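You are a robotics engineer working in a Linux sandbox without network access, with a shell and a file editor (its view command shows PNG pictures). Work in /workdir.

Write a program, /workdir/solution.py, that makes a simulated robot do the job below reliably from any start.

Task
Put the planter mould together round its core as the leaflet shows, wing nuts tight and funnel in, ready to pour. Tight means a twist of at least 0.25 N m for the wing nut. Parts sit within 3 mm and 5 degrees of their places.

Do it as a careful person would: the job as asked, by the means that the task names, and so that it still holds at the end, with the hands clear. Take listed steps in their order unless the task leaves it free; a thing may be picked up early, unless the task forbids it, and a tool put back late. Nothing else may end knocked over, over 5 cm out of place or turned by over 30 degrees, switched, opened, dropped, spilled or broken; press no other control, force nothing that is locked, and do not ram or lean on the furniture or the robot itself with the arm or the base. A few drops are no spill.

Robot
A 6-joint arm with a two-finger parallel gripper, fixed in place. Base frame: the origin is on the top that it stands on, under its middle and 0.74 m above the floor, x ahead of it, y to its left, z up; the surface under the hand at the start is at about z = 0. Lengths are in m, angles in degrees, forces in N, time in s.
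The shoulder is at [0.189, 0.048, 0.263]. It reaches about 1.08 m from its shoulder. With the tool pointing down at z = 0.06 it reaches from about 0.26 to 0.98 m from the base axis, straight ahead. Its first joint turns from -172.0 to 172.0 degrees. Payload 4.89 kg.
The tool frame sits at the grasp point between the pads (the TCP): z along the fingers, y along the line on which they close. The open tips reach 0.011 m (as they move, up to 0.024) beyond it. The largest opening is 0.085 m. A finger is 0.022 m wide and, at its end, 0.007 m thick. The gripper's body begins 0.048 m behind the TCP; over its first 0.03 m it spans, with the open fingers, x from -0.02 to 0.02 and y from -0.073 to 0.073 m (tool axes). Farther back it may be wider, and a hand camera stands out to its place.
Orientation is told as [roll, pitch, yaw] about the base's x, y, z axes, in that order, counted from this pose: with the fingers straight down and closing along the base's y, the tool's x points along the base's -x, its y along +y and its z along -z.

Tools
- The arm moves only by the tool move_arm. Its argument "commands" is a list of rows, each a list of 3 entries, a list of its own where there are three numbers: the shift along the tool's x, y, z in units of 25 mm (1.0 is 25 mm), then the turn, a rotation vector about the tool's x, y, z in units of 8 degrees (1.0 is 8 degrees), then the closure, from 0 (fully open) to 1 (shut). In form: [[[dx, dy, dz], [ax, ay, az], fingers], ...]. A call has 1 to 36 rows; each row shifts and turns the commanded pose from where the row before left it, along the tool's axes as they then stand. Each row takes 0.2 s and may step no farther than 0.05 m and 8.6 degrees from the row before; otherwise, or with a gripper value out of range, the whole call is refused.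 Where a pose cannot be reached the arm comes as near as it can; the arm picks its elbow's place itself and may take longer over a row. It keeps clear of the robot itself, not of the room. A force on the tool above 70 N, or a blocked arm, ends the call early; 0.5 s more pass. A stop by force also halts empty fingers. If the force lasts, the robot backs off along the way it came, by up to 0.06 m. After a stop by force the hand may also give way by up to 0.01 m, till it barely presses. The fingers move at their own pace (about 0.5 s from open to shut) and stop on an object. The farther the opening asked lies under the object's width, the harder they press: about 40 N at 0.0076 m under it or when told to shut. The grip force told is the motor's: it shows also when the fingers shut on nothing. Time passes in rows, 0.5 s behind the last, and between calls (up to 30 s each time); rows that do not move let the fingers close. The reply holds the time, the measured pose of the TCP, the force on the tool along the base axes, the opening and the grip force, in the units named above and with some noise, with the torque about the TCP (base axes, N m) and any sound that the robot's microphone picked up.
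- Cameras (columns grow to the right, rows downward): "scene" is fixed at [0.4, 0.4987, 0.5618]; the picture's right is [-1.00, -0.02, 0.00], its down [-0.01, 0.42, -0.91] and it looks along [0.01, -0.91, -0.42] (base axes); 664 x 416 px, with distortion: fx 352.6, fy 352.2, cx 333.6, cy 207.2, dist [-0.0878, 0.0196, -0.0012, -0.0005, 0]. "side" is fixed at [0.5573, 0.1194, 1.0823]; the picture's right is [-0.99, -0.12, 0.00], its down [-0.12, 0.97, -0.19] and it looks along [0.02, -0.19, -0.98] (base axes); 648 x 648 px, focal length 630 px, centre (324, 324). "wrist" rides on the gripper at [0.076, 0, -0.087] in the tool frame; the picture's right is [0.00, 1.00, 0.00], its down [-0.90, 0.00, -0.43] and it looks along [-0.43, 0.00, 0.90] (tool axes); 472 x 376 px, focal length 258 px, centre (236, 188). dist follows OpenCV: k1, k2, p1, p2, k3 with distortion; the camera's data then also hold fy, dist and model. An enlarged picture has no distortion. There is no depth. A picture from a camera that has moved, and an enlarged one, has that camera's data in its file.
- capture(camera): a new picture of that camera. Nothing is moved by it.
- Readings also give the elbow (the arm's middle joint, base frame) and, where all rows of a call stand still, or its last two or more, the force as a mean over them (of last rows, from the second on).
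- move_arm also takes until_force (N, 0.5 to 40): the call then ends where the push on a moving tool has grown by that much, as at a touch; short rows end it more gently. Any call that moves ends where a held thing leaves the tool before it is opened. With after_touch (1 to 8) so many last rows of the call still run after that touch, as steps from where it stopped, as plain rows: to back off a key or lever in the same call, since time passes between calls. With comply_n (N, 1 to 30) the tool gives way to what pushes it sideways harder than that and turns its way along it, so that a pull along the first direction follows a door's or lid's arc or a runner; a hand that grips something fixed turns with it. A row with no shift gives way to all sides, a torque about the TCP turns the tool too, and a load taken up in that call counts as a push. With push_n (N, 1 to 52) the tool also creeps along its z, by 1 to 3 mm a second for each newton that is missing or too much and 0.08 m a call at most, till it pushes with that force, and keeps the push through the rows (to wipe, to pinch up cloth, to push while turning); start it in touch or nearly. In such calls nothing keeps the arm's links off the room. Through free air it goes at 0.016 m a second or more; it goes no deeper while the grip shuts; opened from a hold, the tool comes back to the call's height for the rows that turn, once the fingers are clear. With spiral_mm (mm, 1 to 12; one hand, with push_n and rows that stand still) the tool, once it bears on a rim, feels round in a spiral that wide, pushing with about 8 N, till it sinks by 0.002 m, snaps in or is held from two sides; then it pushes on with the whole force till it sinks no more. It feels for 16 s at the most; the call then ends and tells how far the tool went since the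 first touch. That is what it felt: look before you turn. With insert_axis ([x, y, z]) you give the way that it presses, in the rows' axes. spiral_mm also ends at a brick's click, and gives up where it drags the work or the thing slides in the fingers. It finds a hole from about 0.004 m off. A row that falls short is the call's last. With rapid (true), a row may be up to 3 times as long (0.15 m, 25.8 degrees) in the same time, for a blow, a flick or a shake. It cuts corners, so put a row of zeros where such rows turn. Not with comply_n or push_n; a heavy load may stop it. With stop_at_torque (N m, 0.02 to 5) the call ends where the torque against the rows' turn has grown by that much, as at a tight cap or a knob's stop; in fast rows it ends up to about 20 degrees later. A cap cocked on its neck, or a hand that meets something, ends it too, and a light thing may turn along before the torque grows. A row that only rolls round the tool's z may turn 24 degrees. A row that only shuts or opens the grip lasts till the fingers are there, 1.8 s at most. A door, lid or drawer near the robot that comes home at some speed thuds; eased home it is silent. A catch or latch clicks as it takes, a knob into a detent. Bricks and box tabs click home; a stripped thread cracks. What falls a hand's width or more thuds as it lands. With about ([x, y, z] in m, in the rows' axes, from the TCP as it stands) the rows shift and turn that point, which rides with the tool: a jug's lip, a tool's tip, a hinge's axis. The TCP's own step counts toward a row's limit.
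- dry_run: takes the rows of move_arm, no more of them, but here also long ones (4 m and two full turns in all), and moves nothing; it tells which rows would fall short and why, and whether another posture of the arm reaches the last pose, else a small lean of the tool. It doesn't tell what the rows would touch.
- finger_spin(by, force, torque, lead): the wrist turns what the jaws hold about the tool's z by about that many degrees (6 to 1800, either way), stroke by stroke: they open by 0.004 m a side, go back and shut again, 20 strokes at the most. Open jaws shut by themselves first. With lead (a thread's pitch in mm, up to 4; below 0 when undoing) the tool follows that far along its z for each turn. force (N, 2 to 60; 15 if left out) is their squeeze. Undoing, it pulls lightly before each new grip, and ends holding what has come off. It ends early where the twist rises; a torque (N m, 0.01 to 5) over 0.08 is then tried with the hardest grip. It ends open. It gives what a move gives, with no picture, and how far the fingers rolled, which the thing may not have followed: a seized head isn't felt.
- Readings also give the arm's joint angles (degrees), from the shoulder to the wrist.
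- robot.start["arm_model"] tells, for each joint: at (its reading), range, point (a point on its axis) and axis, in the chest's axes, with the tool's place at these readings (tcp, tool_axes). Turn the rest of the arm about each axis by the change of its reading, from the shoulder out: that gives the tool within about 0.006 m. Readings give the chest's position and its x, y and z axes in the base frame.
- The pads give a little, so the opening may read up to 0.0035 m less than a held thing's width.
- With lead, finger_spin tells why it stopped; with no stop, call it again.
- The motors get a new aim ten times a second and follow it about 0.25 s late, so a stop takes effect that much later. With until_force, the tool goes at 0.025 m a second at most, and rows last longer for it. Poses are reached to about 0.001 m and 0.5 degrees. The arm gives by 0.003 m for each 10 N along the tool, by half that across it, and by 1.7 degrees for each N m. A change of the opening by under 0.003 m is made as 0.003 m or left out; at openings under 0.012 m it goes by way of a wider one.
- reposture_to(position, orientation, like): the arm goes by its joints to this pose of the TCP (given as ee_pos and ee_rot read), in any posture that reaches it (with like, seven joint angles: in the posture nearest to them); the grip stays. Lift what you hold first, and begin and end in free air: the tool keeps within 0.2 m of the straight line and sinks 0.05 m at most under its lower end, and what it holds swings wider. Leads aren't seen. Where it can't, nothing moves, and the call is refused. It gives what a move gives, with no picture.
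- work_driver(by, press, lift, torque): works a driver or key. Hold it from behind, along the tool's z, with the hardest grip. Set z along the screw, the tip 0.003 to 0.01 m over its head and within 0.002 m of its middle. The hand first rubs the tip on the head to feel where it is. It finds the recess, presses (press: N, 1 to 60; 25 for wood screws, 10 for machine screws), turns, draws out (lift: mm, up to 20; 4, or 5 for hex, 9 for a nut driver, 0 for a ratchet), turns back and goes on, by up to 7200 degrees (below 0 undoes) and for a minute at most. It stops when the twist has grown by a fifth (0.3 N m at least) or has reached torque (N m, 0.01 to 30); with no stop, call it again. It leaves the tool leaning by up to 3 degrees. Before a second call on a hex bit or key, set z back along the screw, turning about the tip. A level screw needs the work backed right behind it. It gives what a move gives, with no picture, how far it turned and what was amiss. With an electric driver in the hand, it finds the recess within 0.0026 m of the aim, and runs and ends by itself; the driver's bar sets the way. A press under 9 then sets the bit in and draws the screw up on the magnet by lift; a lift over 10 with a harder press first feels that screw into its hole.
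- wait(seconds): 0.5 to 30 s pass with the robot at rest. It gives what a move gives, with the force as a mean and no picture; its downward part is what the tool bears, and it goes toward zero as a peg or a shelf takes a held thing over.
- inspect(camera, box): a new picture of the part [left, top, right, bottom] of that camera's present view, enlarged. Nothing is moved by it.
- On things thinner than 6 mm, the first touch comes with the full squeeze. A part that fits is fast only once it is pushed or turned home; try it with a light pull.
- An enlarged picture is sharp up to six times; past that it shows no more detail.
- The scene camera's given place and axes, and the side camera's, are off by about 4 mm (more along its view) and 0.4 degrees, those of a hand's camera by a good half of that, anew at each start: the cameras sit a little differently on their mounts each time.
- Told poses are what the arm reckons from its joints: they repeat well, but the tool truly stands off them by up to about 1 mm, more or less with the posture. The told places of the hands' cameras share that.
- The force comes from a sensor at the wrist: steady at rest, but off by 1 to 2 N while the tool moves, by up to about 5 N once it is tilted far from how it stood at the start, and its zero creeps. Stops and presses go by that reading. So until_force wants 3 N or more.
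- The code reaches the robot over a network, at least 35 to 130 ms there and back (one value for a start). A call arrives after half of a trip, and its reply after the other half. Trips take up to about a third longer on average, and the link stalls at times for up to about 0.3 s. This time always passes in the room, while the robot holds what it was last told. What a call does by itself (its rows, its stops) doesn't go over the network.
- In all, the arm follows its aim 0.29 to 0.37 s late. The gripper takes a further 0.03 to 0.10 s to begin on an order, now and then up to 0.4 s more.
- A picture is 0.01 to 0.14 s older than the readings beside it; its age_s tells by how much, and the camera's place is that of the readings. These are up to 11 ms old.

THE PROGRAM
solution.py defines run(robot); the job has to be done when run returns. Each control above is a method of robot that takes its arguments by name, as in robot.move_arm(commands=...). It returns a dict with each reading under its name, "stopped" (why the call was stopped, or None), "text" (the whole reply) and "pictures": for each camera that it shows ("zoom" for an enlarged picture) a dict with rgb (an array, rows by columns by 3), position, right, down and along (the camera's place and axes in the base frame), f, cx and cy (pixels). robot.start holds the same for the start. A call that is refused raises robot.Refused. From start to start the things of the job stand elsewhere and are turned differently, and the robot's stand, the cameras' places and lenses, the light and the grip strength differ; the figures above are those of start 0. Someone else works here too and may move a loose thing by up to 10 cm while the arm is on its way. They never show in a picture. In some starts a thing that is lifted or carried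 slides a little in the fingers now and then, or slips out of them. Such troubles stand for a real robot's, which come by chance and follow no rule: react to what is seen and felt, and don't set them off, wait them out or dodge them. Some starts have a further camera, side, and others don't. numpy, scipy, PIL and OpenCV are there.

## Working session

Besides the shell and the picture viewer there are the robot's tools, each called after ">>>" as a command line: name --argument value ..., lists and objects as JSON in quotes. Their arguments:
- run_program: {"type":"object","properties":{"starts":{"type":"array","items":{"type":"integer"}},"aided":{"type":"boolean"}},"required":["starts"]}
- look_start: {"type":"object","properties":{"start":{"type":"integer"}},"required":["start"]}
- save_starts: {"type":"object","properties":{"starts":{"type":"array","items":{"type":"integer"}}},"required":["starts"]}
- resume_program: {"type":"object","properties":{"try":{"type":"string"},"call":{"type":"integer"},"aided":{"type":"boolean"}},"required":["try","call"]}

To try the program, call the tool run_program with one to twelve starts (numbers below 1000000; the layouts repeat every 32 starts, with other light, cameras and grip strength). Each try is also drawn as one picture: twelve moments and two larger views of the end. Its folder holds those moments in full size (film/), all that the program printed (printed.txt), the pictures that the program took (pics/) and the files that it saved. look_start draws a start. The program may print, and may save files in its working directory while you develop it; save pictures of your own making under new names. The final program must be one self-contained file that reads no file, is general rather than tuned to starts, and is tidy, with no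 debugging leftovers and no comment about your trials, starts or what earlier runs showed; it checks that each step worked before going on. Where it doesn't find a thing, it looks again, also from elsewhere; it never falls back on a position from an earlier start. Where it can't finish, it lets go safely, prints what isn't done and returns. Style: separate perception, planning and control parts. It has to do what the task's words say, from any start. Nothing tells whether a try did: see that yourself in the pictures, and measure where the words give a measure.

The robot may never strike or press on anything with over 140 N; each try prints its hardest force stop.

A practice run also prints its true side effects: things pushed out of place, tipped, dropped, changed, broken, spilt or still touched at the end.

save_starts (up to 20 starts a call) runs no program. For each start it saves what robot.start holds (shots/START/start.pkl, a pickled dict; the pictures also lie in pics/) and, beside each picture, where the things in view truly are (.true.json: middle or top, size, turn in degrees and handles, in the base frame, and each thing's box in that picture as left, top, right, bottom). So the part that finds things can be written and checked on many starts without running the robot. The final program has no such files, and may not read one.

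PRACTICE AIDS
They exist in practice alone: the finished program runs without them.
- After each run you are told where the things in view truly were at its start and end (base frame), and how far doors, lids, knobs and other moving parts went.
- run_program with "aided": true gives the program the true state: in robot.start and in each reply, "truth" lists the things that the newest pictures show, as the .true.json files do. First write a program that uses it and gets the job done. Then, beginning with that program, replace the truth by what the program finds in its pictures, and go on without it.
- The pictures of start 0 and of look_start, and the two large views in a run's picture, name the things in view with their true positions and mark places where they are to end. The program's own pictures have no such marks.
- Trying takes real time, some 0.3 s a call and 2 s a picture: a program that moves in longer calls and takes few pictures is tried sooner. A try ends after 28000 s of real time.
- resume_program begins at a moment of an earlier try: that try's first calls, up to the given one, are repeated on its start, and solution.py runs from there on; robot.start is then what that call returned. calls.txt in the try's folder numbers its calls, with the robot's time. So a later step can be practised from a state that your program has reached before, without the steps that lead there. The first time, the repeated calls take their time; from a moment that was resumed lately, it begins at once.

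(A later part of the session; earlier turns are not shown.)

```bash
cd /workdir && cat src/e2_grasps.py src/e3_seats.py
```

```text
# ======================================================================================
# Planning: grasps, and the transfers that bring a part to its place
# ======================================================================================

class Pinch:
    """Where the pads may take a part (mm): the middle, the line of closing, the width there, how far the
    tips go past the middle, the play when open, the most slant against the part's axis, a cost, and how far
    below the middle the part has a ledge."""

    def __init__(self, middle, across, width, depth, play, slant=180, cost=0, ledge=np.inf):
        self.middle, self.across = np.array(middle, float) * MM, np.array(across, float)
        self.width, self.depth, self.opening = width * MM, depth * MM, min((width + play) * MM, FULL_OPENING)
        self.slant, self.cost, self.ledge = slant, cost, ledge * MM


def directions(count, first=0.0, full=180.0):
    return [turn("z", first + k * full / count)[:3, 0] for k in range(count)]


PINCHES = {
    FOOT: [Pinch((0, 0, 18), way, 50.3, 6, 14, ledge=7) for way in directions(4, 22.5)],
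    CORE: [Pinch((0, 0, 51), way, 12, 8, 20) for way in directions(12)]
    + [Pinch((0, 0, 26), way, 35, 9, 20, cost=25) for way in directions(12)] + [Pinch((0, 0, 30), UP, 60, 4, 14, cost=60)],
    SIDE: [Pinch((-0.5, 0, 60.5), (1, 0, 0), 19, 5, 12, slant=2),
           Pinch((-0.5, 0, 57), (1, 0, 0), 20, 8, 20, slant=40, cost=25, ledge=9),
           Pinch((-0.5, 0, 38), (0, 1, 0), 64.8, 8, 18, cost=30),
           Pinch((-0.5, 0, 16), (0, 1, 0), 64.8, 8, 18, cost=60),
           Pinch((-0.5, 0, 22), (0, 1, 0), 64.8, 4.5, 18, cost=90),
           Pinch((0, 0, 33), (0, 0, 1), 66, 7, 14, cost=60)]
    + [Pinch((-2.7, 15 * side, 57), (0.924, 0.383 * side, 0), 16.6, 8, 22, slant=55, cost=25, ledge=9) for side in (1, -1)],
    COLLAR: [Pinch(44.6 * way + 28 * UP, way, 6.9, 6.5, 16, slant=55) for way in directions(24, full=360)],
    BAR: [Pinch((x, 0, 8), (0, 1, 0), 33.7, 5.5, 20, cost=abs(x) / 2) for x in (0, 25, -25, 50, -50)],
    NUT: [Pinch((0, 0, 14.5), turn("y", angle)[:3, 0], 42, 8, 14, cost=4 * abs(angle)) for angle in (0, -12, 12)]
    + [Pinch((0, 0, 7), (0, 1, 0), 17.8, 4.5, 14, slant=30, cost=40)],
    FUNNEL: [Pinch((0, 0, 41), way, 52, 8, 18) for way in directions(12)]
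    + [Pinch((0, 0, 5), way, 14.6, 4, 16, cost=40) for way in directions(6)],
}


class Grasp:
    """A pinch and the tool's pose in the part's frame."""

    def __init__(self, kind, pinch, tool):
        self.kind, self.pinch, self.tool = kind, pinch, tool
        self.slant = np.degrees(np.arccos(np.clip(-tool[2, 2], -1, 1)))

    @property
    def load(self):
        return apply(inverse(self.tool), self.kind.points[::3])

    @cached_property
    def fits(self):
        """Whether the hand, open and shut, keeps clear of the part that it takes."""
        points = apply(inverse(self.tool), self.kind.points)
        wide, shut = (distances_to_hand(points, w) for w in (self.pinch.opening, self.pinch.width))
        return wide.min() > 2.5 * MM and shut[2:].min() > 4 * MM


def grasps_of(part):
    """The ways to take a part as it lies: from above or tilted about the line of closing, which is level or, for
    a stray part, may slope with it. Close to the ground or a ledge, a tilted hand takes it with its pads' lower corners.
    """
    kind, pose, local, ground, grasps = part.kind, part.pose, inverse(part.pose), max(0, part.points[:, 2].min()), []
    for pinch, sloping in itertools.product(PINCHES[kind], range(1 + part.stray)):
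        across, middle = pose[:3, :3] @ pinch.across, apply(pose, pinch.middle)
        slope = 90 - angle_between(across, UP)
        if not (3 < abs(slope) < 50 if sloping else abs(slope) < 18.6):
            continue
        above = frame(pos=middle) @ turn("z", heading(across) - 90) @ turn("x", slope * sloping) @ TOOL_DOWN
        height = min(middle[2] - ground, pinch.ledge if pose[2, 2] > 0.8 else np.inf) - 1.6 * MM
        for tilt in range(-60, 61, 2 if kind is NUT else 5):
            c, s = np.cos(np.radians(tilt)), abs(np.sin(np.radians(tilt))) + 1e-9
            depth = min(pinch.depth, max((height - PAD_HALF * s) / c, 0.9 * height / (s + c)))
            inside = min(PAD_HALF, (height - depth * c + 1e-9) / s)
            tool = above @ turn("y", tilt) @ shift(np.sign(tilt) * (PAD_HALF - inside), 0, depth - finger_reach(pinch.width))
            if min(depth, inside) > 3.3 * MM:
                grasps += [Grasp(kind, pinch, local @ tool @ turn("z", roll)) for roll in (0, 180)]
    return [grasp for grasp in grasps if grasp.slant <= grasp.pinch.slant]


def backed_off(tool, distance):
    return tool @ shift(z=-distance)


class Stop:
    """A pose for a part to be taken from or put in: how far above it the part is clear of everything,
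    how far the tool may be tilted there, and the ways to take the part from there."""

    def __init__(self, pose, entry=0.0, tilt=65, cost=0.0, grasps=None):
        self.pose, self.entry, self.tilt, self.cost, self.grasps = pose, entry, tilt, cost, grasps


class Planner:
    """Finds a grasp that suits both where a part lies and where it is to go, by way of the table if need be."""

    APPROACH, HOVER, EFFORT = 0.055, 0.008, 6000
    STEADY_RESTS = {CORE: [0, 1], SIDE: [0, 1, 2, 3], NUT: [0, 1], FUNNEL: [1, 3]}

    def __init__(self, space, part, goals, spots, shunned=(), unfit=()):
        """Shunned are tool poses that have failed to take the part; unfit are pinches that have failed to seat it."""
        self.space, self.goals, self.shunned, self.unfit = space, goals, list(shunned), unfit
        self.start = Stop(part.pose, entry=0.017, grasps=grasps_of(part))
        self.stages, self.ratings, self.onward, self.effort = [], {}, {}, 0
        for rest in self.STEADY_RESTS.get(part.kind, [0]):
            grasps = grasps_of(Part(part.kind, part.kind.rests[rest]))
            self.stages += [Stop(part.kind.lying(rest, x, y, yaw), cost=8 * rank + 10 * rest, grasps=grasps)
                            for rank, (x, y) in enumerate(spots) for yaw in range(0, 360, 30)]

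    def first_transfer(self):
        """(grasp, stop) for the first of as few transfers as may be; None if there is no way."""
        for count in (1, 2, 3):
            for _ in range(4):
                found = self._transfer(self.start, count, choices=10)
                if found is None:
                    break
                grasp, stop = found
                lifted, hovering = (shift(z=s.entry + self.HOVER) @ s.pose @ grasp.tool for s in (self.start, stop))
                if Router(self.space, grasp.pinch.width, grasp.load).route(lifted, hovering):
                    return found
                self.shunned.append(self.start.pose @ grasp.tool)
        return None

    def _leads_on(self, stage, count):
        if (stage, count) not in self.onward:
            self.onward[stage, count] = count == 0 or self._transfer(stage, count, choices=1) is not None
        return self.onward[stage, count]

    def _transfer(self, start, count, choices):
        """The best of the first few pairs of grasp and stop from which the goal is reached in count transfers."""
        grasps, stops = start.grasps, self.goals if count == 1 else self.stages
        if not grasps or not stops:
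            return None
        tools = np.array([grasp.tool for grasp in grasps])
        picks, places = start.pose @ tools, np.array([stop.pose for stop in stops])[:, None] @ tools
        costs = self._awkwardness(picks, start.tilt) + self._awkwardness(places, np.array([[stop.tilt] for stop in stops]))
        costs += [grasp.pinch.cost for grasp in grasps] + np.array([[stop.cost] for stop in stops])
        costs += np.random.default_rng(0).random(costs.shape)
        for tool in self.shunned:
            costs += [60 * (gap(pick, tool)[1] < 20) for pick in picks]
        found = [(np.inf, None)]
        for j, i in zip(*np.unravel_index(np.argsort(costs, axis=None), costs.shape)):
            if costs[j, i] >= min(cost for cost, _ in found) or len(found) > choices:
                break
            if self.onward.get((stops[j], count - 1), True) and self.ratings.get((grasps[i], stops[j]), True):
                taking = self._rating(grasps[i], start)
                putting = taking and self._rating(grasps[i], stops[j])
                if putting and self._leads_on(stops[j], count - 1):
                    swing = 0.04 * abs(taking[1][5] - putting[1][5])
                    found.append((costs[j, i] + taking[0] + putting[0] + swing, (grasps[i], stops[j])))
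        return min(found, key=lambda entry: entry[0])[1]

    @staticmethod
    def _awkwardness(tools, most_tilt):
        """The cost of tool poses for being tilted, the more so with the camera on the lower side."""
        share = np.degrees(np.arccos(np.clip(-tools[..., 2, 2], -1, 1))) / most_tilt
        return np.where(share > 1, np.inf, 65 * share * (1 + share) + 40 * np.maximum(-tools[..., 2, 0], 0) ** 2)

    def _rating(self, grasp, stop):
        if (grasp, stop) not in self.ratings:
            self.ratings[grasp, stop] = self._rate(grasp, stop)
        return self.ratings[grasp, stop]

    def _rate(self, grasp, stop):
        """A penalty for being cramped or stretched, and the joint angles; None if the hand cannot get there."""
        tool, opening = stop.pose @ grasp.tool, grasp.pinch.opening
        heights = apply(tool, box_corners(*hand_boxes(opening)))[..., 2]
        if heights[:2].min() < 1.0 * MM or heights[2:].min() < 4 * MM or (stop.grasps is None and grasp.pinch in self.unfit):
            return None
        poses = [tool, shift(z=stop.entry + self.HOVER) @ tool, backed_off(tool, 0.02), backed_off(tool, self.APPROACH)]
        solutions = list(itertools.takewhile(lambda joints: joints is not None,
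                                             (self.space.kinematics.solve(pose, margin=6.0) for pose in poses)))
        if len(solutions) < len(poses) or self.effort > self.EFFORT:
            return None
        self.effort += 1
        least = 1.0
        for joints, width in [(solutions[0], grasp.pinch.width)] + [(joints, opening) for joints in solutions]:
            fingers, rest = self.space.room(joints, width)
            if fingers < 0.9 * MM or rest < 4 * MM:
                return None
            least = min(least, rest)
        stretch = max(0.0, 30 - min(joints[2] for joints in solutions))
        return (1500 * max(0.0, 0.02 - least) + stretch, solutions[0]) if grasp.fits else None


# ======================================================================================
# Planning: the leaflet's steps, places to look from and places to set a part down
# ======================================================================================

ASTRIDE_HUB = 0.027


class Seat:
    """A part's place in the plate's frame (mm), and the height above which the part is clear of the mould."""

    def __init__(self, kind, x, height, entry, yaw=0):
        self.kind, self.entry = kind, (entry - height) * MM
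        self.pose = turn("z", yaw) @ shift(x * MM, 0, height * MM)

    def goals(self, plate):
        """All poses in which the part fills this seat."""
        step, tilt = (15, 110) if self.kind is NUT else (self.kind.period or 15, 65)
        return [Stop(plate.pose @ self.pose @ turn("z", yaw), self.entry, tilt) for yaw in range(0, 360, step)]


def leaflet_steps():
    return [Seat(FOOT, 0, 17, 20),
            Seat(CORE, 0, 39, 50),
            *(Seat(SIDE, SIDE_RADIUS, 25, 99, yaw) for yaw in (45, 135, 225, 315)),
            Seat(COLLAR, 0, 73, 99),
            Seat(BAR, 0, 107.2, 133),
            *(Seat(NUT, x, 128.2, 133) for x in (-80, 80)),
            Seat(FUNNEL, 0, 107.6, 121)]


def outlook(base, azimuth):
    """A high pose from which the camera sees a wide sector of the table."""
    return shift(*base[:2]) @ turn("z", azimuth) @ shift(0.38, 0, 0.54) @ turn("y", 4) @ TOOL_DOWN


def viewpoints(space, mount, target, distance, now, rolls=range(-165, 180, 30), used=(), size=0.09):
    """Free tool poses that show a target of some size beside the fingers; best are those that are upright, near by and not used yet."""
    kinematics, found = space.kinematics, []
    for roll, lean, aside in itertools.product(rolls, (0, -20, 20, -35, 35), (0, -20, 20)):
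        tool = turn("z", heading(target - kinematics.base)) @ turn("y", lean) @ turn("x", aside) @ turn("z", roll) @ TOOL_DOWN
        camera = tool @ mount
        sight = unit(camera[:3, 2] - 0.2 * camera[:3, 1])
        place = target - camera[:3, 3] - distance * sight
        tool = shift(*place[:2], max(place[2], 0.15)) @ tool
        joints = kinematics.solve(tool, margin=6.0)
        if joints is not None:
            line = target - np.linspace(size, distance - 0.05, 12)[:, None] * sight
            cost = angle_between(sight, -UP) + 0.5 * np.hypot(lean, aside) + 0.06 * np.abs(joints - now).sum()
            cost += 40 * sum(angle_between(eye - target, -sight) < 16 for eye in used)
            cost += 100 * np.clip(2 - space.tree.query(line)[0].min() / 0.012, 0, 1)
            cost += 100 * (distance_to_links(line, *(column[:5] for column in kinematics.chain(joints)[1])) < 0.02)
            found.append((cost, tool, joints))
    for _, tool, joints in sorted(found, key=lambda entry: entry[0]):
        if min(space.room(joints, FULL_OPENING)) > 0.02:
            yield tool


def shove_of(space, part, floor):
    """The two ends of a stroke with which the shut fingers push a hemmed-in part into the open; or None."""
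    points, height, table, strokes = part.points, part.centre[2] + 2 * MM, floor.inside(0.05), []
    tall = space.cloud[space.cloud[:, 2] > points[:, 2].min() + 0.011]
    obstacles, footprints = cKDTree(tall), cKDTree(tall[:, :2])
    for way in directions(24, full=360):
        for length in 0.01 * np.arange(1, 7):
            goal = part.centre + length * way
            if obstacles.query(points[::3] + length * way)[0].min() < 2.5 * MM or not floor.at(table, goal[None]):
                break
            off_reach = max(0.0, abs(np.linalg.norm((goal - space.kinematics.base)[:2]) - 0.6) - 0.22)
            strokes.append((min(footprints.query(goal[:2])[0], 0.12) + 0.5 * length - off_reach, heading(way), length))
    for _, way, length in sorted(strokes, reverse=True):
        track = shift(*part.centre[:2], height) @ turn("z", way)
        x, y, z = apply(inverse(track), points).T
        contact = np.min(x, initial=0, where=(np.abs(y) < 0.015) & (z > -2 * MM))
        for lean, yaw in itertools.product((0, 20, -20, 35, -35), range(0, 360, 30)):
            hand = turn("z", yaw) @ turn("y", lean) @ TOOL_DOWN @ shift(z=-finger_reach(0))
            start, end = (track @ shift(contact + along) @ hand for along in (-0.017, length - 0.008))
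            poses = [start, *straight(start, end, 0.015)]
            if distances_to_hand(apply(inverse(start), points), 0).min() > 2 * MM and all(
                    space.admits(shift(z=lift) @ pose, 0, 2.5 * MM) for lift in (0, 0.025, 0.05) for pose in poses):
                return start, end
    return None


def levelling_of(space, nut):
    """The pose in which the finger tips, astride the hub, have pressed a lying nut's wings level; or None."""
    wings = shift(*apply(nut.pose, 9 * MM * UP)[:2], 10 * MM) @ turn("z", heading(nut.pose[:3, 0]) - 90)
    for lean, roll in itertools.product((0, 15, -15, 30, -30), (0, 180)):
        tips = wings @ turn("y", lean) @ shift(-np.sign(lean) * PAD_HALF)
        tool = tips @ turn("z", roll) @ TOOL_DOWN @ shift(z=-finger_reach(ASTRIDE_HUB))
        if all(space.admits(shift(z=lift) @ tool, ASTRIDE_HUB, 2.5 * MM) for lift in (0, 0.025, 0.05)):
            return tool
    return None


def free_spots(floor, space, part, used):
    """A few places on the table to set a part down: far from everything, and open to the hand from many sides."""
    free = floor.inside(0.06) & ~widened(~floor.bare & ~floor.near(part.centre, part.kind.radius + 0.015), 0.02 / floor.CELL)
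    spots, base, (normal, offset) = floor.cells[::8, ::8][free[::8, ::8]], space.kinematics.base, space.wall
    spots = spots[np.abs(np.linalg.norm((spots - base)[:, :2], axis=1) - 0.55) < 0.2]
    room = np.minimum(cKDTree(space.cloud[:, :2]).query(spots[:, :2])[0], offset - spots @ normal)
    rated, chosen = [], []
    for spot, free_round in zip(spots, room):
        above = shift(*spot[:2], 0.07) @ turn("z", heading(spot - base))
        if free_round > max(0.055, part.kind.radius + 0.02) and space.admits(above @ TOOL_DOWN, 0.05, 0.015):
            sides = sum(space.admits(above @ turn(axis, lean) @ TOOL_DOWN, 0.05, 0.015) for axis in "xy" for lean in (-45, 45))
            rated.append((min(free_round, 0.14) + 0.02 * sides - 0.08 * np.linalg.norm(spot - part.centre), spot[:2]))
    for _, spot in sorted(rated, key=lambda entry: -entry[0]):
        if all(np.linalg.norm(spot - other) > 0.1 for other in chosen + used):
            chosen.append(spot)
    return chosen[:4]
```

```bash
cd /workdir && cat src/g2_hand.py
```

```text
# ======================================================================================
# Control: taking parts up, setting them down and seating them
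# ======================================================================================

class Hand:
    """Moves one part at a time. While it holds one, `hold` is that part's pose in the tool frame."""

    OVER_STUDS = 0.15

    def __init__(self, scout):
        self.scout, self.arm, self.eyes, self.world = scout, scout.arm, scout.eyes, scout.world
        self.holding, self.grasp, self.hold, self.origin = False, None, None, None

    @property
    def part(self):
        return Part(self.grasp.kind, self.arm.pose @ self.hold)

    @property
    def gripping(self):
        return self.holding and self.arm.width > 0.6 * self.grasp.pinch.width

    def pick(self, part, grasp):
        arm, planned, pinch = self.arm, part.pose, grasp.pinch
        arm.opening = pinch.opening
        self.scout.travel(backed_off(part.pose @ grasp.tool, Planner.APPROACH), arm.opening)
        if not locate([part], self.eyes.close(part.points), play_of(part, 2.5, 3), self.world.things(but=part)):
            raise Mishap(f"the {part.kind.name} is not where it was seen")
        if max(np.divide(gap(planned, part.pose), (0.006, 10))) > 1:
            raise Mishap(f"the {part.kind.name} lies otherwise than planned for")
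        grasp = min((other for other in grasps_of(part) if other.pinch is pinch),
                    key=lambda other: gap(other.tool, grasp.tool)[1], default=grasp)
        tool = part.pose @ grasp.tool
        if arm.go(backed_off(tool, 0.045), backed_off(tool, 0.02), step=0.005, until_force=8) or arm.go(
                arm.steered(tool), step=0.004, until_force=8):
            self.let_go(pinch)
            raise Mishap(f"the hand met something on its way to the {part.kind.name}")
        if not self._shut_on(pinch, part.points[:, 2].min() * part.stray):
            self.let_go(pinch)
            raise Mishap(f"the fingers did not close on the {part.kind.name} as planned")
        self.holding, self.grasp, self.hold, self.origin = True, grasp, inverse(arm.pose) @ part.pose, arm.aim
        self.world.loose.remove(part)
        if self._move(shift(z=0.025) @ arm.aim, step=0.008, **({"until_force": 15} if part.stray else {})):
            raise Mishap(f"the {part.kind.name} is caught on something")

    def _shut_on(self, pinch, ground):
        """Whether the fingers stop where they should. They reach farther as they shut, so near the ground they feel for it."""
        arm, planned, openings = self.arm, self.arm.pose, [0]
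        spread, shut = (apply(arm.pose, box_corners(*hand_boxes(width)))[:2, :, 2].min() for width in (arm.width, pinch.width))
        if shut < ground + 3 * MM:
            touched = arm.go(shift(z=ground - spread - 5 * MM) @ arm.aim, step=1.5 * MM, until_force=4)
            arm.settle(shift(z=spread - shut + 0.6 * MM) @ arm.pose if touched else planned)
            openings.insert(0, pinch.width - 6 * MM)
        for opening in openings:
            arm.grip(opening)
            if abs(arm.width - pinch.width) > 4 * MM:
                return False
        return True

    def set_down(self, goal):
        """Sets the held part on the table, the same way up as in the goal as far as there is room for that."""
        self._carry(shift(z=0.03) @ goal)
        self._look_at_held()
        part, space = self.part, self.scout.space()
        levelled = swung(part.pose, part.pose[:3, :3] @ goal[2, :3], UP)
        for pose in straight(part.pose, levelled, degrees=3)[::-1] + [part.pose]:
            pose = shift(z=-apply(pose, part.kind.points)[:, 2].min()) @ pose
            if space.admits(shift(z=2.5 * MM) @ pose @ inverse(self.hold), self.grasp.pinch.opening, 2 * MM):
                break
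        self._steer(shift(z=0.01) @ pose)
        self._move(self._aim_for(shift(z=-3 * MM) @ pose), step=0.002, until_force=5)
        if self.part.points[:, 2].min() > 5 * MM:
            raise Mishap(f"the {part.kind.name} met something above the table")
        self.world.loose.append(self.part)
        self.let_go(self.grasp.pinch)

    def insert(self, seat, place):
        """Lowers the held part into its seat, at a place in the plate's frame, till it rests; keeps hold of it."""
        low = seat.entry + Planner.HOVER
        if self.OVER_STUDS - place[2, 3] > low + 0.025:
            self._carry(shift(z=self.OVER_STUDS - place[2, 3]) @ self.world.plate.pose @ place)
            self._look_at_both()
        for force in (8, 15, 25):
            self._carry(shift(z=low) @ self.world.plate.pose @ place)
            self._look_at_both()
            goal = self.world.plate.pose @ place
            if not self.scout.space().admits(goal @ inverse(self.hold), self.grasp.pinch.width + 0.008, 0.5 * MM):
                raise Mishap(f"the {seat.kind.name} has slid too far in the fingers")
            self._lower(seat, goal, low, min(force, 8) if seat.kind is NUT else force)
            if self.part.pose[2, 3] - goal[2, 3] < (2.5 if seat.kind is NUT else 1.5) * MM:
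                return
            self._move(self._aim_for(shift(z=low) @ goal), step=0.008)
        raise Mishap(f"the {seat.kind.name} does not go into its place")

    def _lower(self, seat, goal, height, force):
        """A side piece comes down a little outside its place, clear of its neighbours, and is then drawn in."""
        outward = shift(*goal[:3, 0] * 3 * MM) if seat.kind is SIDE else np.eye(4)
        self._steer(shift(z=height) @ outward @ goal)
        way = [shift(z=7 * MM) @ outward @ goal, shift(z=6 * MM) @ goal] if seat.kind is SIDE else []
        if not way or not self._move(*map(self._aim_for, way), step=0.005, until_force=force):
            self._move(self._aim_for(shift(z=-2.5 * MM) @ goal), step=0.002, until_force=force)

    def shove(self, part, start, end):
        """Pushes a part with the shut fingers; it then has to be found again."""
        arm = self.arm
        arm.grip(0)
        self.scout.travel(shift(z=0.05) @ start, 0)
        if not arm.go(arm.steered(start), step=0.005, until_force=6):
            arm.go(arm.steered(end), step=0.005, until_force=8)
        self.world.loose.remove(part)
        self.world.lost = Part(part.kind, shift(*0.8 * (arm.pose - start)[:2, 3]) @ part.pose)
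        arm.go(shift(z=0.05) @ arm.aim, step=0.012)

    def level(self, tool):
        """Presses a nut that has rolled onto one wing level, so that the pads meet both tips squarely."""
        arm = self.arm
        arm.grip(ASTRIDE_HUB)
        self.scout.travel(shift(z=0.05) @ tool, ASTRIDE_HUB)
        if not arm.go(arm.steered(shift(z=0.012) @ tool), step=0.005, until_force=6):
            arm.go(arm.steered(shift(z=-2 * MM) @ tool), step=1.5 * MM, until_force=4)
        arm.go(shift(z=0.008) @ arm.aim, shift(z=0.05) @ arm.aim, step=0.008)

    def let_go(self, pinch):
        self.arm.grip(pinch.opening)
        self.holding = False
        self.arm.go(backed_off(self.arm.aim, Planner.APPROACH), step=0.012)

    def put_back(self):
        """Lowers what is still held where it came from, or else where the hand is, till it touches, and lets it go."""
        arm, kind = self.arm, self.grasp.kind
        if arm.width > 3 * MM:
            try:
                if np.linalg.norm((self.part.centre - self.world.plate.centre)[:2]) < 0.12:
                    arm.go(shift(z=max(0.01, self.OVER_STUDS - self.part.points[:, 2].min())) @ arm.aim)
                self._carry(shift(z=0.04) @ self.origin @ self.hold)
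            except Mishap as mishap:
                print(f"Setting it down here: {mishap}.")
        if arm.width > 3 * MM:
            arm.go(shift(z=self.origin[2, 3] - arm.aim[2, 3] - 2 * MM) @ arm.aim, step=0.004, until_force=5)
        self.world.lost = self.part if self.gripping else Part(kind, kind.lying(0, *self.part.centre[:2], 0))
        if arm.width > 3 * MM:
            self.let_go(self.grasp.pinch)
        self.holding, arm.opening = False, self.grasp.pinch.opening

    def _aim_for(self, pose):
        return self.arm.steered(pose @ inverse(self.hold))

    def _move(self, *poses, **options):
        stopped = self.arm.go(*poses, **options)
        self._check_grip(None if "until_force" in options else stopped)
        return stopped

    def _check_grip(self, stopped):
        if not self.gripping:
            raise Mishap(f"the {self.grasp.kind.name} slipped out of the fingers")
        if stopped:
            raise Mishap(f"stopped with the {self.grasp.kind.name}: {stopped}")

    def _carry(self, pose):
        self.scout.travel(pose @ inverse(self.hold), self.grasp.pinch.width, apply(self.hold, self.grasp.kind.points[::3]))

    def _steer(self, pose):
        self._check_grip(self.arm.settle(pose @ inverse(self.hold)))

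    def _look_at_held(self):
        """Finds how the part sits in the fingers; whether it shows there."""
        picture = self.eyes.close(self.part.points)
        part = self.part
        pads = self.arm.pose @ shift(z=finger_reach(self.arm.width) - 0.006)
        spun = part.kind.period or self.grasp.slant > 3 or part.kind is COLLAR
        shows = locate([part], picture, leeway(2, 0.7, 2, 1.5, 4, 2 if spun else 0), self.world.things(), about=pads)
        self.hold = inverse(picture.tool) @ part.pose
        return shows

    def _look_at_both(self):
        if not self._look_at_held():
            raise Mishap(f"the {self.grasp.kind.name} does not show between the fingers")
        if not self.world.locate_mould(self.eyes.wide(), self.part):
            raise Mishap("the mould is not where it was seen")


# ======================================================================================
# Control: screwing a wing nut down
# ======================================================================================

class NutDriver:
    """Takes a nut that sits on its stud by the hub, and runs it down in half turns."""

    THREAD, PRESS, HOVER, WIDE = 7.2 * MM, 1.5 * MM, 0.04, 0.054
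    LAST_ROLL, TIGHT = 90.0, 0.5

    def __init__(self, scout):
        self.scout, self.arm, self.eyes, self.world = scout, scout.arm, scout.eyes, scout.world
        self.lean = np.eye(4)

    def screw_down(self, seat):
        self._choose_lean(seat)
        wings = heading((self.world.plate.pose @ self._look(seat))[:3, 0])
        self._tighten(seat, wings)
        place = self._look(seat)
        if seat.pose[2, 3] - place[2, 3] < self.THREAD - 3 * MM:
            raise Mishap("the wing nut is stiff before it is down")
        self.world.accept(seat.pose @ shift(z=-self.THREAD) @ turn("z", heading(place[:3, 0])))

    def _tool(self, seat, wings):
        """The pose in which the pads take the hub, with their tips just above the clamp bar."""
        hub = (self.world.plate.pose @ seat.pose)[:3, 3] + (9 * MM - self.THREAD) * UP
        return shift(*hub) @ self.lean @ shift(z=finger_reach(0.017) - 4.5 * MM) @ turn("z", wings) @ TOOL_DOWN

    def _hover(self, seat, roll):
        outward = heading((self.world.plate.pose @ seat.pose)[:3, 3] - self.scout.kinematics.base)
        return backed_off(self._tool(seat, outward + roll), self.HOVER)

    def _choose_lean(self, seat):
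        """The hand stands upright over the stud, or leans as little as the arm needs to get there."""
        space = self.scout.space()
        for angle, way in itertools.product(range(9), range(0, 360, 30)):
            self.lean = turn("z", way) @ turn("y", angle) @ turn("z", -way)
            if space.admits(self._hover(seat, 0), self.WIDE, 2 * MM):
                return
        raise Mishap("the stud is out of reach")

    def _look(self, seat):
        """The nut's place on its stud, as it shows from above."""
        world = self.world
        self.arm.opening = self.WIDE
        for roll in (0, 70, -70):
            self.scout.travel(self._hover(seat, roll), self.WIDE)
            if not world.locate_mould(self.eyes.wide(), world.newest):
                raise Mishap("the mould is not where it was seen")
            middle = world.plate.pose @ seat.pose @ shift(z=-self.THREAD / 2)
            nuts = [Part(NUT, middle @ turn("z", yaw)) for yaw in range(0, 180, 30)]
            picture = self.eyes.close(np.vstack([nut.points for nut in nuts]))
            fit = max((Fit([nut], [picture], leeway(0.6, 0.6, 3, 2, 2, 10), world.things()) for nut in nuts),
                      key=lambda fit: fit.score)
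            if fit.score > 0.5:
                world.on_trial = (seat, inverse(world.plate.pose) @ fit.poses[0])
                return world.on_trial[1]
        world.lost, world.on_trial = world.newest, None
        raise Mishap("the wing nut is not on its stud")

    def _tighten(self, seat, wings):
        """Turns the nut, whose wings have the given heading, till it is tight."""
        arm = self.arm
        tool = self._tool(seat, heading(arm.pose[:3, 1]) - 90)
        arm.go(arm.steered(backed_off(tool, self.HOVER)))
        if arm.go(arm.steered(tool), step=0.005, until_force=8):
            raise Mishap("the hand met something on its way to the wing nut")
        axis = arm.steered(tool)[:3, 3]
        for _ in range(30):
            arm.go(frame(arm.aim[:3, :3], axis), step=0.004)
            self._roll(wrap(arm.joints[5] + heading(arm.pose[:3, 0]) - wings + 75, 180) - 75 - arm.joints[5], 22.5)
            idle_force, idle_torque = arm.force, arm.torque[2]
            arm.grip(0)
            if not 0.013 < arm.width < 0.023:
                arm.grip(self.WIDE)
                raise Mishap("the fingers did not close on the wing nut's hub")
            arm.go(shift(z=-self.PRESS) @ arm.aim)
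            stopped = self._roll(self.LAST_ROLL - arm.joints[5], 12, stop_at_torque=0.15)
            axis[:2] += np.clip(0.1 * (arm.force - idle_force)[:2], -1, 1) * MM
            tight = stopped and self._pull_tight(idle_torque)
            wings = heading(arm.pose[:3, 0])
            arm.grip(self.WIDE)
            if tight:
                return
        raise Mishap("the wing nut does not come tight")

    def _pull_tight(self, idle_torque):
        """Turns on in small steps while the nut resists; whether its twist came to what is wanted."""
        arm, high = self.arm, 0
        for step in range(20):
            arm.follow([arm.aim @ turn("z", 3.5)] * 3)
            twist_now = arm.torque[2] - idle_torque
            high = high + 1 if twist_now > self.TIGHT - 0.05 else 0
            if high == 2 or twist_now > self.TIGHT + 0.15:
                return True
            if arm.joints[5] > 165 or (step > 2 and twist_now < 0.1):
                break
        return False

    def _roll(self, degrees, step, **options):
        angles = np.linspace(0, degrees, int(abs(degrees) / step) + 2)[1:]
        return self.arm.follow([self.arm.aim @ turn("z", angle) for angle in angles], **options)
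```

```bash
cd /workdir && cat src/b_parts.py src/e1_space.py
```

```text
# ======================================================================================
# The parts of the mould and the hand (dimensions in mm, origins at the bottom)
# ======================================================================================

def plate_solids(steps):
    rings = [((110, 75), 0), ((110, 75), 20), ((51.1, 51.1), 20), ((50.9, 50.9), 17)]
    body = sweep(np.array([[(x, y, z) for x, y in rectangle(*half)] for half, z in rings]) * MM, False)
    stud = [(0, 20), (8, 20), (8, 107.2), (4, 107.2), (4, 130), (3, 132.7), (0, 132.7)]
    return [body] + [lathe(stud, steps // 2, at=(x, 0)) for x in (-80, 80)]


def foot_solids(steps):
    rib = sweep(np.array([[(x, -3, 8), (x, 3, 8), (x, 0, 11)] for x in (26, 47)]) * MM, False)
    return [slab(rectangle(50, 50), 0, 7.9),
            lathe([(46.8, 8), (49.9, 8), (49.9, 12), (48.3, 12), (46.8, 10.4)], steps),
            lathe([(0, 8), (27.2, 8), (27.2, 20.5), (25.6, 22), (0, 22)], 8),
            lathe([(0, 22), (5, 22), (5, 31.5), (3.5, 33), (0, 33)], steps // 2)] + [
        moved(rib, turn("z", angle)) for angle in (0, 90, 180, 270)]


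def core_solids(steps):
    return [lathe([(0, 0), (19, 0), (16.2, 37), (13.5, 40), (6, 40), (6, 59), (5, 60), (0, 60)], steps)]


def side_solids(steps):
    """A quarter of the wall; the mould's axis lies SIDE_RADIUS behind its origin."""
    sections = []
    for share, end in [(-1, True)] + [(s, False) for s in np.linspace(-1, 1, steps // 4 + 1)] + [(1, True)]:
        corners = []
        for radius, z in [(27.6, 0), (46, 0), (46, 48), (42, 48), (42, 64), (40, 66), (27.6, 66)]:
            angle = share * (np.pi / 4 - (0.2 if end else 3.4) / radius)
            if radius < 30:
                radius *= np.cos(np.pi / 8) / np.cos(abs(angle) - np.pi / 8)
            corners.append((radius * np.cos(angle) - SIDE_RADIUS, radius * np.sin(angle), max(z, 3.2 * end)))
        sections.append(corners)
    return [sweep(np.array(sections) * MM, False)]


def collar_solids(steps):
    return [lathe([(44.1, 0), (48, 0), (48, 34), (44.1, 34), (42.6, 32.5), (42.6, 1.5)], steps)]


def bar_solids(steps):
    def with_hole(x, radius, left, right):
        angle = np.arange(steps // 2) * 4 * np.pi / steps
        way = np.stack([np.cos(angle), np.sin(angle)], axis=1)
        border = way / np.abs(way).max(axis=1, keepdims=True)
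        border = np.stack([np.interp(border[:, 0], [-1, 1], [left, right]), 16.85 * border[:, 1]], axis=1)
        hole, mouth = way * radius + (x, 0), way * (radius + 1.5) + (x, 0)
        rings = [(border, 0), (border, 13.85), (mouth, 13.85), (hole, 12.4), (hole, 1.5), (mouth, 0)]
        return np.stack([np.c_[ring, np.full(len(ring), z)] for ring, z in rings], axis=1) * MM

    thirds = [(-80, 4.5, -97.85, -40), (0, 7.7, -40, 40), (80, 4.5, 40, 97.85)]
    solids = [sweep(with_hole(*third), True) for third in thirds]
    vertices = np.vstack([v for v, _ in solids])
    faces = np.vstack([f + k * len(solids[0][0]) for k, (_, f) in enumerate(solids)])
    seam = np.all(np.isclose(np.abs(vertices[faces][..., 0]), 40 * MM), axis=1) & (np.ptp(vertices[faces][..., 0], axis=1) < MM)
    return [(vertices, faces[~seam])]


def nut_solids(steps):
    outline = [(7, 2.4), (20.2, 7.2), (21, 9), (21, 19.6), (19.9, 21.8), (16.7, 23), (11.9, 21.9), (7, 11)]
    wing = moved(slab(outline, -1.9, 1.9), turn("x", 90))
    hub = lathe([(5.3, 0), (9.5, 0), (8.1, 13), (4.7, 13), (4.1, 1.2)], steps // 2)
    return [hub, wing, moved(wing, turn("z", 180))]


def funnel_solids(steps):
    return [lathe([(4.7, 0), (6.3, 0), (7.3, 1), (7.3, 13.5), (10.7, 13.5), (26, 36), (26, 48), (24, 48), (24, 36.7),
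                   (4.7, 13.7)], steps)]


def leaflet_solids(_):
    return [sweep(np.array([[(x, 0, 0), (x, 153.5, 265), (x, 193, 0)] for x in (-210, 210)]) * MM, False)]


def surface_points(mesh, spacing):
    """Points that cover a mesh, about one in each cube of the given size."""
    points = []
    for a, b, c in mesh.triangles:
        u, v = (np.linspace(0, 1, int(1.5 * np.linalg.norm(edge) / spacing) + 2) for edge in (b - a, c - b))
        points.append((a + u[:, None, None] * (b - a + v[None, :, None] * (c - b))).reshape(-1, 3))
    points = np.vstack([mesh.vertices] + points)
    return points[np.unique(np.floor(points / spacing), axis=0, return_index=True)[1]]


class Kind:
    """A kind of part: its shape, its colour, the ways it can lie (upright first), its symmetry and how many there are."""

    def __init__(self, name, colour, solids, tilts, period, reversible=False, count=1):
        self.name, self.colour, self.period, self.reversible, self.count = name, colour, period, reversible, count
        self.mesh, self.rough = Mesh(solids(64)), Mesh(solids(16))
        self.centre = (self.mesh.vertices.min(axis=0) + self.mesh.vertices.max(axis=0)) / 2
        self.radius = np.linalg.norm(self.mesh.vertices - self.centre, axis=1).max()
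        self.points = surface_points(Mesh(solids(32)), np.interp(self.radius, [0.1, 0.14, 0.27], [3, 6, 8]) * MM)
        self.rests = []
        for tilt in tilts:
            centre = apply(tilt, self.centre)
            self.rests.append(shift(-centre[0], -centre[1], -apply(tilt, self.mesh.vertices)[:, 2].min()) @ tilt)

    @cached_property
    def bulk(self):
        """Points spread through the part's material."""
        points = np.random.default_rng(0).uniform(self.mesh.vertices.min(axis=0), self.mesh.vertices.max(axis=0), (900, 3))
        return points[self.rough.encloses(points)][:100]

    def lying(self, rest, x, y, yaw):
        return shift(x, y) @ turn("z", yaw) @ self.rests[rest]

    def right_way_up(self, pose):
        flipped = self.reversible and pose[2, 2] < 0
        return pose @ shift(z=2 * self.centre[2]) @ INVERTED if flipped else pose

    def alike(self, pose, other, degrees=20):
        """Whether the part has nearly the same attitude in two poses."""
        if self.period == 0:
            return angle_between(pose[:3, 2], other[:3, 2]) < degrees
        return any(gap(pose, other @ turn("z", yaw))[1] < degrees for yaw in range(0, 360, self.period))

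    def span(self, rest):
        """After how many degrees of yaw the part looks the same again as it lies; 0 if it always does."""
        return self.period if abs(self.rests[rest][2, 2]) > 0.999 else 360


SIDE_RADIUS = 33.0
UPRIGHT, INVERTED = np.eye(4), turn("x", 180)
PLATE = Kind("plate", "grey", plate_solids, [UPRIGHT], 180)
FOOT = Kind("foot piece", "blue", foot_solids, [UPRIGHT], 90)
CORE = Kind("core", "grey", core_solids, [UPRIGHT, turn("x", 94.3)], 0)
SIDE = Kind("side piece", "teal", side_solids,
            [UPRIGHT, turn("y", -90), *(turn("y", 90) @ turn("z", roll) for roll in (-11.2, 11.2)), INVERTED], 360, count=4)
COLLAR = Kind("collar", "orange", collar_solids, [UPRIGHT, turn("x", 90)], 0, reversible=True)
BAR = Kind("clamp bar", "wood", bar_solids, [UPRIGHT, turn("x", 90)], 180, reversible=True)
NUT = Kind("wing nut", "brass", nut_solids,
           [UPRIGHT, *(turn("x", 96.6) @ turn("z", roll) for roll in (0, -14.5, 14.5))], 180, count=2)
FUNNEL = Kind("funnel", "yellow", funnel_solids, [UPRIGHT, turn("x", 62.6), INVERTED, turn("x", 90)], 0)
KINDS = [PLATE, FOOT, CORE, SIDE, COLLAR, BAR, NUT, FUNNEL]
LEAFLET = Kind("leaflet", "grey", leaflet_solids, [UPRIGHT], 360)
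PLINTH = Mesh([slab([(152, 133), (-115, 133), (-115, -217), (152, -217)], 66, 103)])

FULL_OPENING, PAD_HALF = 0.0853, 0.011


def finger_reach(opening):
    """How far the finger tips stand beyond the TCP at an opening."""
    return np.sqrt(0.0572 ** 2 - (opening / 2 - 0.0053) ** 2) - 0.0325


@lru_cache(maxsize=64)
def hand_boxes(opening):
    """The hand as boxes in the tool frame: (lowest corners, highest corners). The first two are the fingers."""
    y, tip = opening / 2 / MM, finger_reach(opening) / MM
    paired = [((-11, y, tip - 38), (11, y + 7.2, tip)),
              ((-14, y + 6, tip - 38), (14, y + 14, tip - 30)),
              ((-20, y + 1, tip - 56), (20, y + 31, tip - 38)),
              ((-20, 0, -94), (20, 62 + 0.27 * y, tip - 56))]
    boxes = []
    for (x0, y0, z0), (x1, y1, z1) in paired:
        boxes += [((x0, y0, z0), (x1, y1, z1)), ((x0, -y1, z0), (x1, -y0, z1))]
    boxes += [((-20, -35, -90), (20, 35, -48)), ((-38, -38, -135), (38, 38, -84)), ((-57, -19, -114), (-35, 19, -72)),
              ((38, -7, -125), (70, 7, -96)), ((64, -16, -114), (97, 16, -74))]
    return np.array(boxes).transpose(1, 0, 2) * MM


def box_corners(low, high):
    pick = np.array(list(itertools.product((0, 1), repeat=3)))
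    return low[:, None] + pick * (high - low)[:, None]


# ======================================================================================
# Planning: free space and routes
# ======================================================================================

PLINTH_POINTS = surface_points(PLINTH, 12 * MM)
PLINTH_EDGES = np.vstack([np.linspace(*ends, 100) for ends in PLINTH.vertices[PLINTH.edges[PLINTH.crease]]])
POLE, POLE_RADIUS, POLE_HEAD = np.array([-0.08, -0.17, 0.0]), 0.06, 0.815


def distance_to_links(points, starts, ends, radii):
    """The least distance between some points and some capsules."""
    along = ends - starts
    lengths = np.sum(along * along, axis=1, keepdims=True)
    ahead = along @ points.T - np.sum(along * starts, axis=1, keepdims=True)
    share = np.clip(ahead / lengths, 0, 1)
    squares = np.einsum("ij,ij->i", points, points) - 2 * starts @ points.T + share * (share * lengths - 2 * ahead)
    return np.min(np.sqrt(np.maximum(squares.min(axis=1) + np.sum(starts * starts, axis=1), 0)) - radii)


def distances_to_hand(points, opening):
    """For each box of the hand, its distance from the nearest of some points given in the tool frame."""
    low, high = hand_boxes(opening)[..., None]
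    outside = np.maximum(np.abs(np.ascontiguousarray(points.T) - (low + high) / 2) - (high - low) / 2, 0)
    return np.sqrt(np.min(np.einsum("ijk,ijk->ik", outside, outside), axis=1, initial=1.0))


class Space:
    """What stands round the arm: a cloud of points, the table top, and the wall as (normal, offset)."""

    AMPLE, ELBOW_ROOM = 0.03, np.array([20, 20, 20, 18, 18, 6]) * MM

    def __init__(self, kinematics, clouds, wall):
        self.kinematics, self.wall = kinematics, wall
        self.cloud = np.vstack([PLINTH_POINTS, PLINTH_EDGES, *clouds])
        self.tree = cKDTree(self.cloud)
        things = np.vstack(clouds + [np.array([[9.0, 0.0, 0.0]])])
        self.sparse = things[np.unique(np.floor(things / 0.015), axis=0, return_index=True)[1]]

    def room(self, joints, opening, load=None):
        """The free room round the fingers, and round the rest of the hand, the arm and a load (tool-frame points)."""
        tool, links = self.kinematics.chain(joints)
        near = self.cloud[self.tree.query_ball_point(apply(tool, np.array([0.01, 0, -0.06])), 0.125)]
        corners = apply(tool, box_corners(*hand_boxes(opening)))
        hand = np.minimum(distances_to_hand(apply(inverse(tool), near), opening), corners[..., 2].min(axis=1))
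        normal, offset = self.wall
        starts, ends, radii = (column[2:] for column in links)
        rest = [self.AMPLE, hand[2:].min(), offset - (corners @ normal).max(),
                distance_to_links(self.sparse, starts, ends, radii + self.ELBOW_ROOM),
                distance_to_links(PLINTH_POINTS, starts, ends, radii + 0.003),
                distance_to_links(POLE[None], starts[1:3] * (1, 1, 0), ends[1:3] * (1, 1, 0), np.array([0.095, 0.09])),
                np.min(np.minimum(starts[:, 2], ends[:, 2]) - radii) - 0.01,
                np.min(offset - np.maximum(starts @ normal, ends @ normal) - radii) - 0.01,
                distance_to_links(corners.reshape(-1, 3), *(column[:5] for column in links)) - 0.005,
                distance_to_links(np.array([starts[-1], ends[-1]]), *(column[:4] for column in links)) - 0.055]
        low, high = self.kinematics.swing(joints[1])
        outer = np.vstack([corners.reshape(-1, 3), ends[-3:]])
        rest += [(1 + min(joints[0] - low, high - joints[0])) * 5 * MM,
                 max(POLE_HEAD - ends[2, 2], (joints[0] + 90) * 5 * MM),
                 *((np.linalg.norm(joints[:5] - posture) - Kinematics.BERTH) * 5 * MM for posture in self.kinematics.barred),
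                 np.linalg.norm((outer - POLE)[:, :2], axis=1).min() - POLE_RADIUS]
        if load is not None:
            points = apply(tool, load)
            rest += [self.tree.query(points, distance_upper_bound=self.AMPLE)[0].min(), points[:, 2].min()]
        return min(hand[:2].min(), self.AMPLE), min(rest)

    def admits(self, pose, opening, margin):
        joints = self.kinematics.solve(pose)
        return joints is not None and min(self.room(joints, opening)) > margin


class Router:
    """Finds a short free way for the hand, and what it carries, through poses above the way's two ends."""

    LEVELS, CRUISE = (0.0, 0.03, 0.06, 0.09, 0.13, 0.18, 0.25, 0.35), 0.08

    def __init__(self, space, opening, load=None):
        self.space, self.kinematics, self.opening, self.load = space, space.kinematics, opening, load
        self.outline = np.vstack([*box_corners(*hand_boxes(opening)), *([] if load is None else [load])])

    def route(self, start, end):
        """The way's legs, each a list of poses, one a row; None if there is no way."""
        nodes = [self.kinematics.solve(pose, margin=0, bend=0) for pose in (start, end)]
        if nodes[0] is None or nodes[1] is None:
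            return None
        self.ends = [(pose[:3, 3], self._room(joints)) for pose, joints in zip((start, end), nodes)]
        nodes = np.array(nodes + [joints for pose in (start, end) for joints in self._above(pose)])
        poses = np.array([self.kinematics.chain(joints)[0] for joints in nodes])
        steps = poses[:, None, :3, 3] - poses[:, :3, 3]
        lengths = np.linalg.norm(steps, axis=2) / 0.046 + np.linalg.norm(nodes[:, None] - nodes, axis=2) / 25 + 4
        high = np.array([apply(pose, self.outline)[:, 2].min() >= self.CRUISE for pose in poses])
        steep = np.linalg.norm(steps[..., :2], axis=2) < 0.03 + np.abs(steps[..., 2])
        lengths *= steep | (high & high[:, None])
        ways = itertools.chain((self._shortest(nodes, lengths.copy(), margin) for margin in (0.018, 0.008, 0.003)),
                               (self._explore(nodes, margin) for margin in (0.01, 0.003)))
        way = next(filter(None, ways), None)
        return way and [self._rows(a, b) for a, b in zip(way, way[1:])]

    def _above(self, pose):
        """Joint angles for the pose raised, set upright, and drawn toward the middle of the arm's reach."""
        upright = swung(pose, pose[:3, 2], -UP)
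        out = (pose[:3, 3] - self.kinematics.base) * (1, 1, 0)
        for level, share, turned in itertools.product(self.LEVELS, (0, 0.15, 0.4, 1), (pose, upright)):
            joints = self.kinematics.solve(shift(*(share * (unit(out) * 0.5 - out) + level * UP)) @ turned, 1.0, 8.0)
            if joints is not None and (turned is pose or gap(pose, upright)[1] > 3):
                low, high = self.kinematics.swing(joints[1])
                yield np.r_[np.clip(joints[0], low + 6, high - 6), joints[1:]]

    def _shortest(self, nodes, lengths, margin):
        """Takes the shortest way and checks it, striking out what is blocked and shunning its like, till one is free."""
        free = set()
        for _ in range(150):
            before, way = dijkstra(lengths, indices=1, return_predecessors=True)[1], [0]
            while before[way[-1]] >= 0:
                way.append(before[way[-1]])
            if way[-1] != 1:
                return None
            for a, b in [(a, a) for a in way[1:-1]] + list(zip(way, way[1:])):
                if (a, b) not in free and not self._leg_is_free(nodes[a], nodes[b], margin):
                    lengths[[a, b]] *= 1.0 + 0.2 * (np.array([[a], [b]]) > 1) if a != b else 0
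                    lengths[a, b] = lengths[b, a] = 0
                    lengths[:, [a, b]] = lengths[[a, b]].T
                    break
                free.add((a, b))
            else:
                return list(nodes[way])
        return None

    def _explore(self, nodes, margin):
        """Grows trees of free legs from the way's two ends, toward random postures, till they meet."""
        random, trees = np.random.default_rng(0), ([[nodes[0]]], [[nodes[1]]])
        for side in (0, 1) * 200:
            aim = np.clip(random.choice(nodes) + random.normal(0, 12, 6), nodes.min(axis=0), nodes.max(axis=0))
            branch = min(trees[side], key=lambda way: self._length(way[-1], aim))
            tip = branch[-1] + (aim - branch[-1]) * min(1.0, 12 / self._length(branch[-1], aim))
            if self._leg_is_free(branch[-1], tip, margin):
                trees[side].append(branch + [tip])
                facing = min(trees[1 - side], key=lambda way: self._length(way[-1], tip))
                if self._leg_is_free(tip, facing[-1], margin):
                    return self._shortened((branch + [tip] + facing[::-1])[::-1 if side else 1], margin)
        return None

    def _shortened(self, way, margin):
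        if len(way) < 3:
            return way
        ahead = next((k for k in range(len(way) - 1, 1, -1) if self._leg_is_free(way[0], way[k], margin)), 1)
        return way[:1] + self._shortened(way[ahead:], margin)

    @staticmethod
    def _length(a, b):
        """Roughly how many centimetres the hand goes between two postures."""
        return np.abs(b - a) @ (0.8, 0.8, 0.6, 0.4, 0.3, 0.12) + 1e-9

    def _room(self, joints):
        return min(self.space.room(joints, self.opening, self.load))

    def _leg_is_free(self, a, b, margin):
        count = 1 + int(self._length(a, b))
        for k in sorted(range(1, count + 1), key=lambda k: -(k & -k)):
            joints = a + (b - a) * k / count
            place = self.kinematics.chain(joints)[0][:3, 3]
            near_ends = [room - 0.3 * abs(room) - 0.5 * MM + 0.25 * np.linalg.norm((place - at) * (1, 1, 0.1))
                         for at, room in self.ends]
            if self._room(joints) < min(margin, *near_ends):
                return False
        return True

    def _rows(self, a, b):
        count = 1
        while True:
            shares = np.arange(count + 1) / count
            shares -= 0.08 * np.sin(2 * np.pi * shares)
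            poses = [self.kinematics.chain(a + (b - a) * share)[0] for share in shares]
            excess = max(np.max(np.divide(gap(p, q), (0.046, 8.0))) for p, q in zip(poses, poses[1:]))
            if excess <= 1:
                return poses[1:]
            count = max(count + 1, int(count * excess))
```

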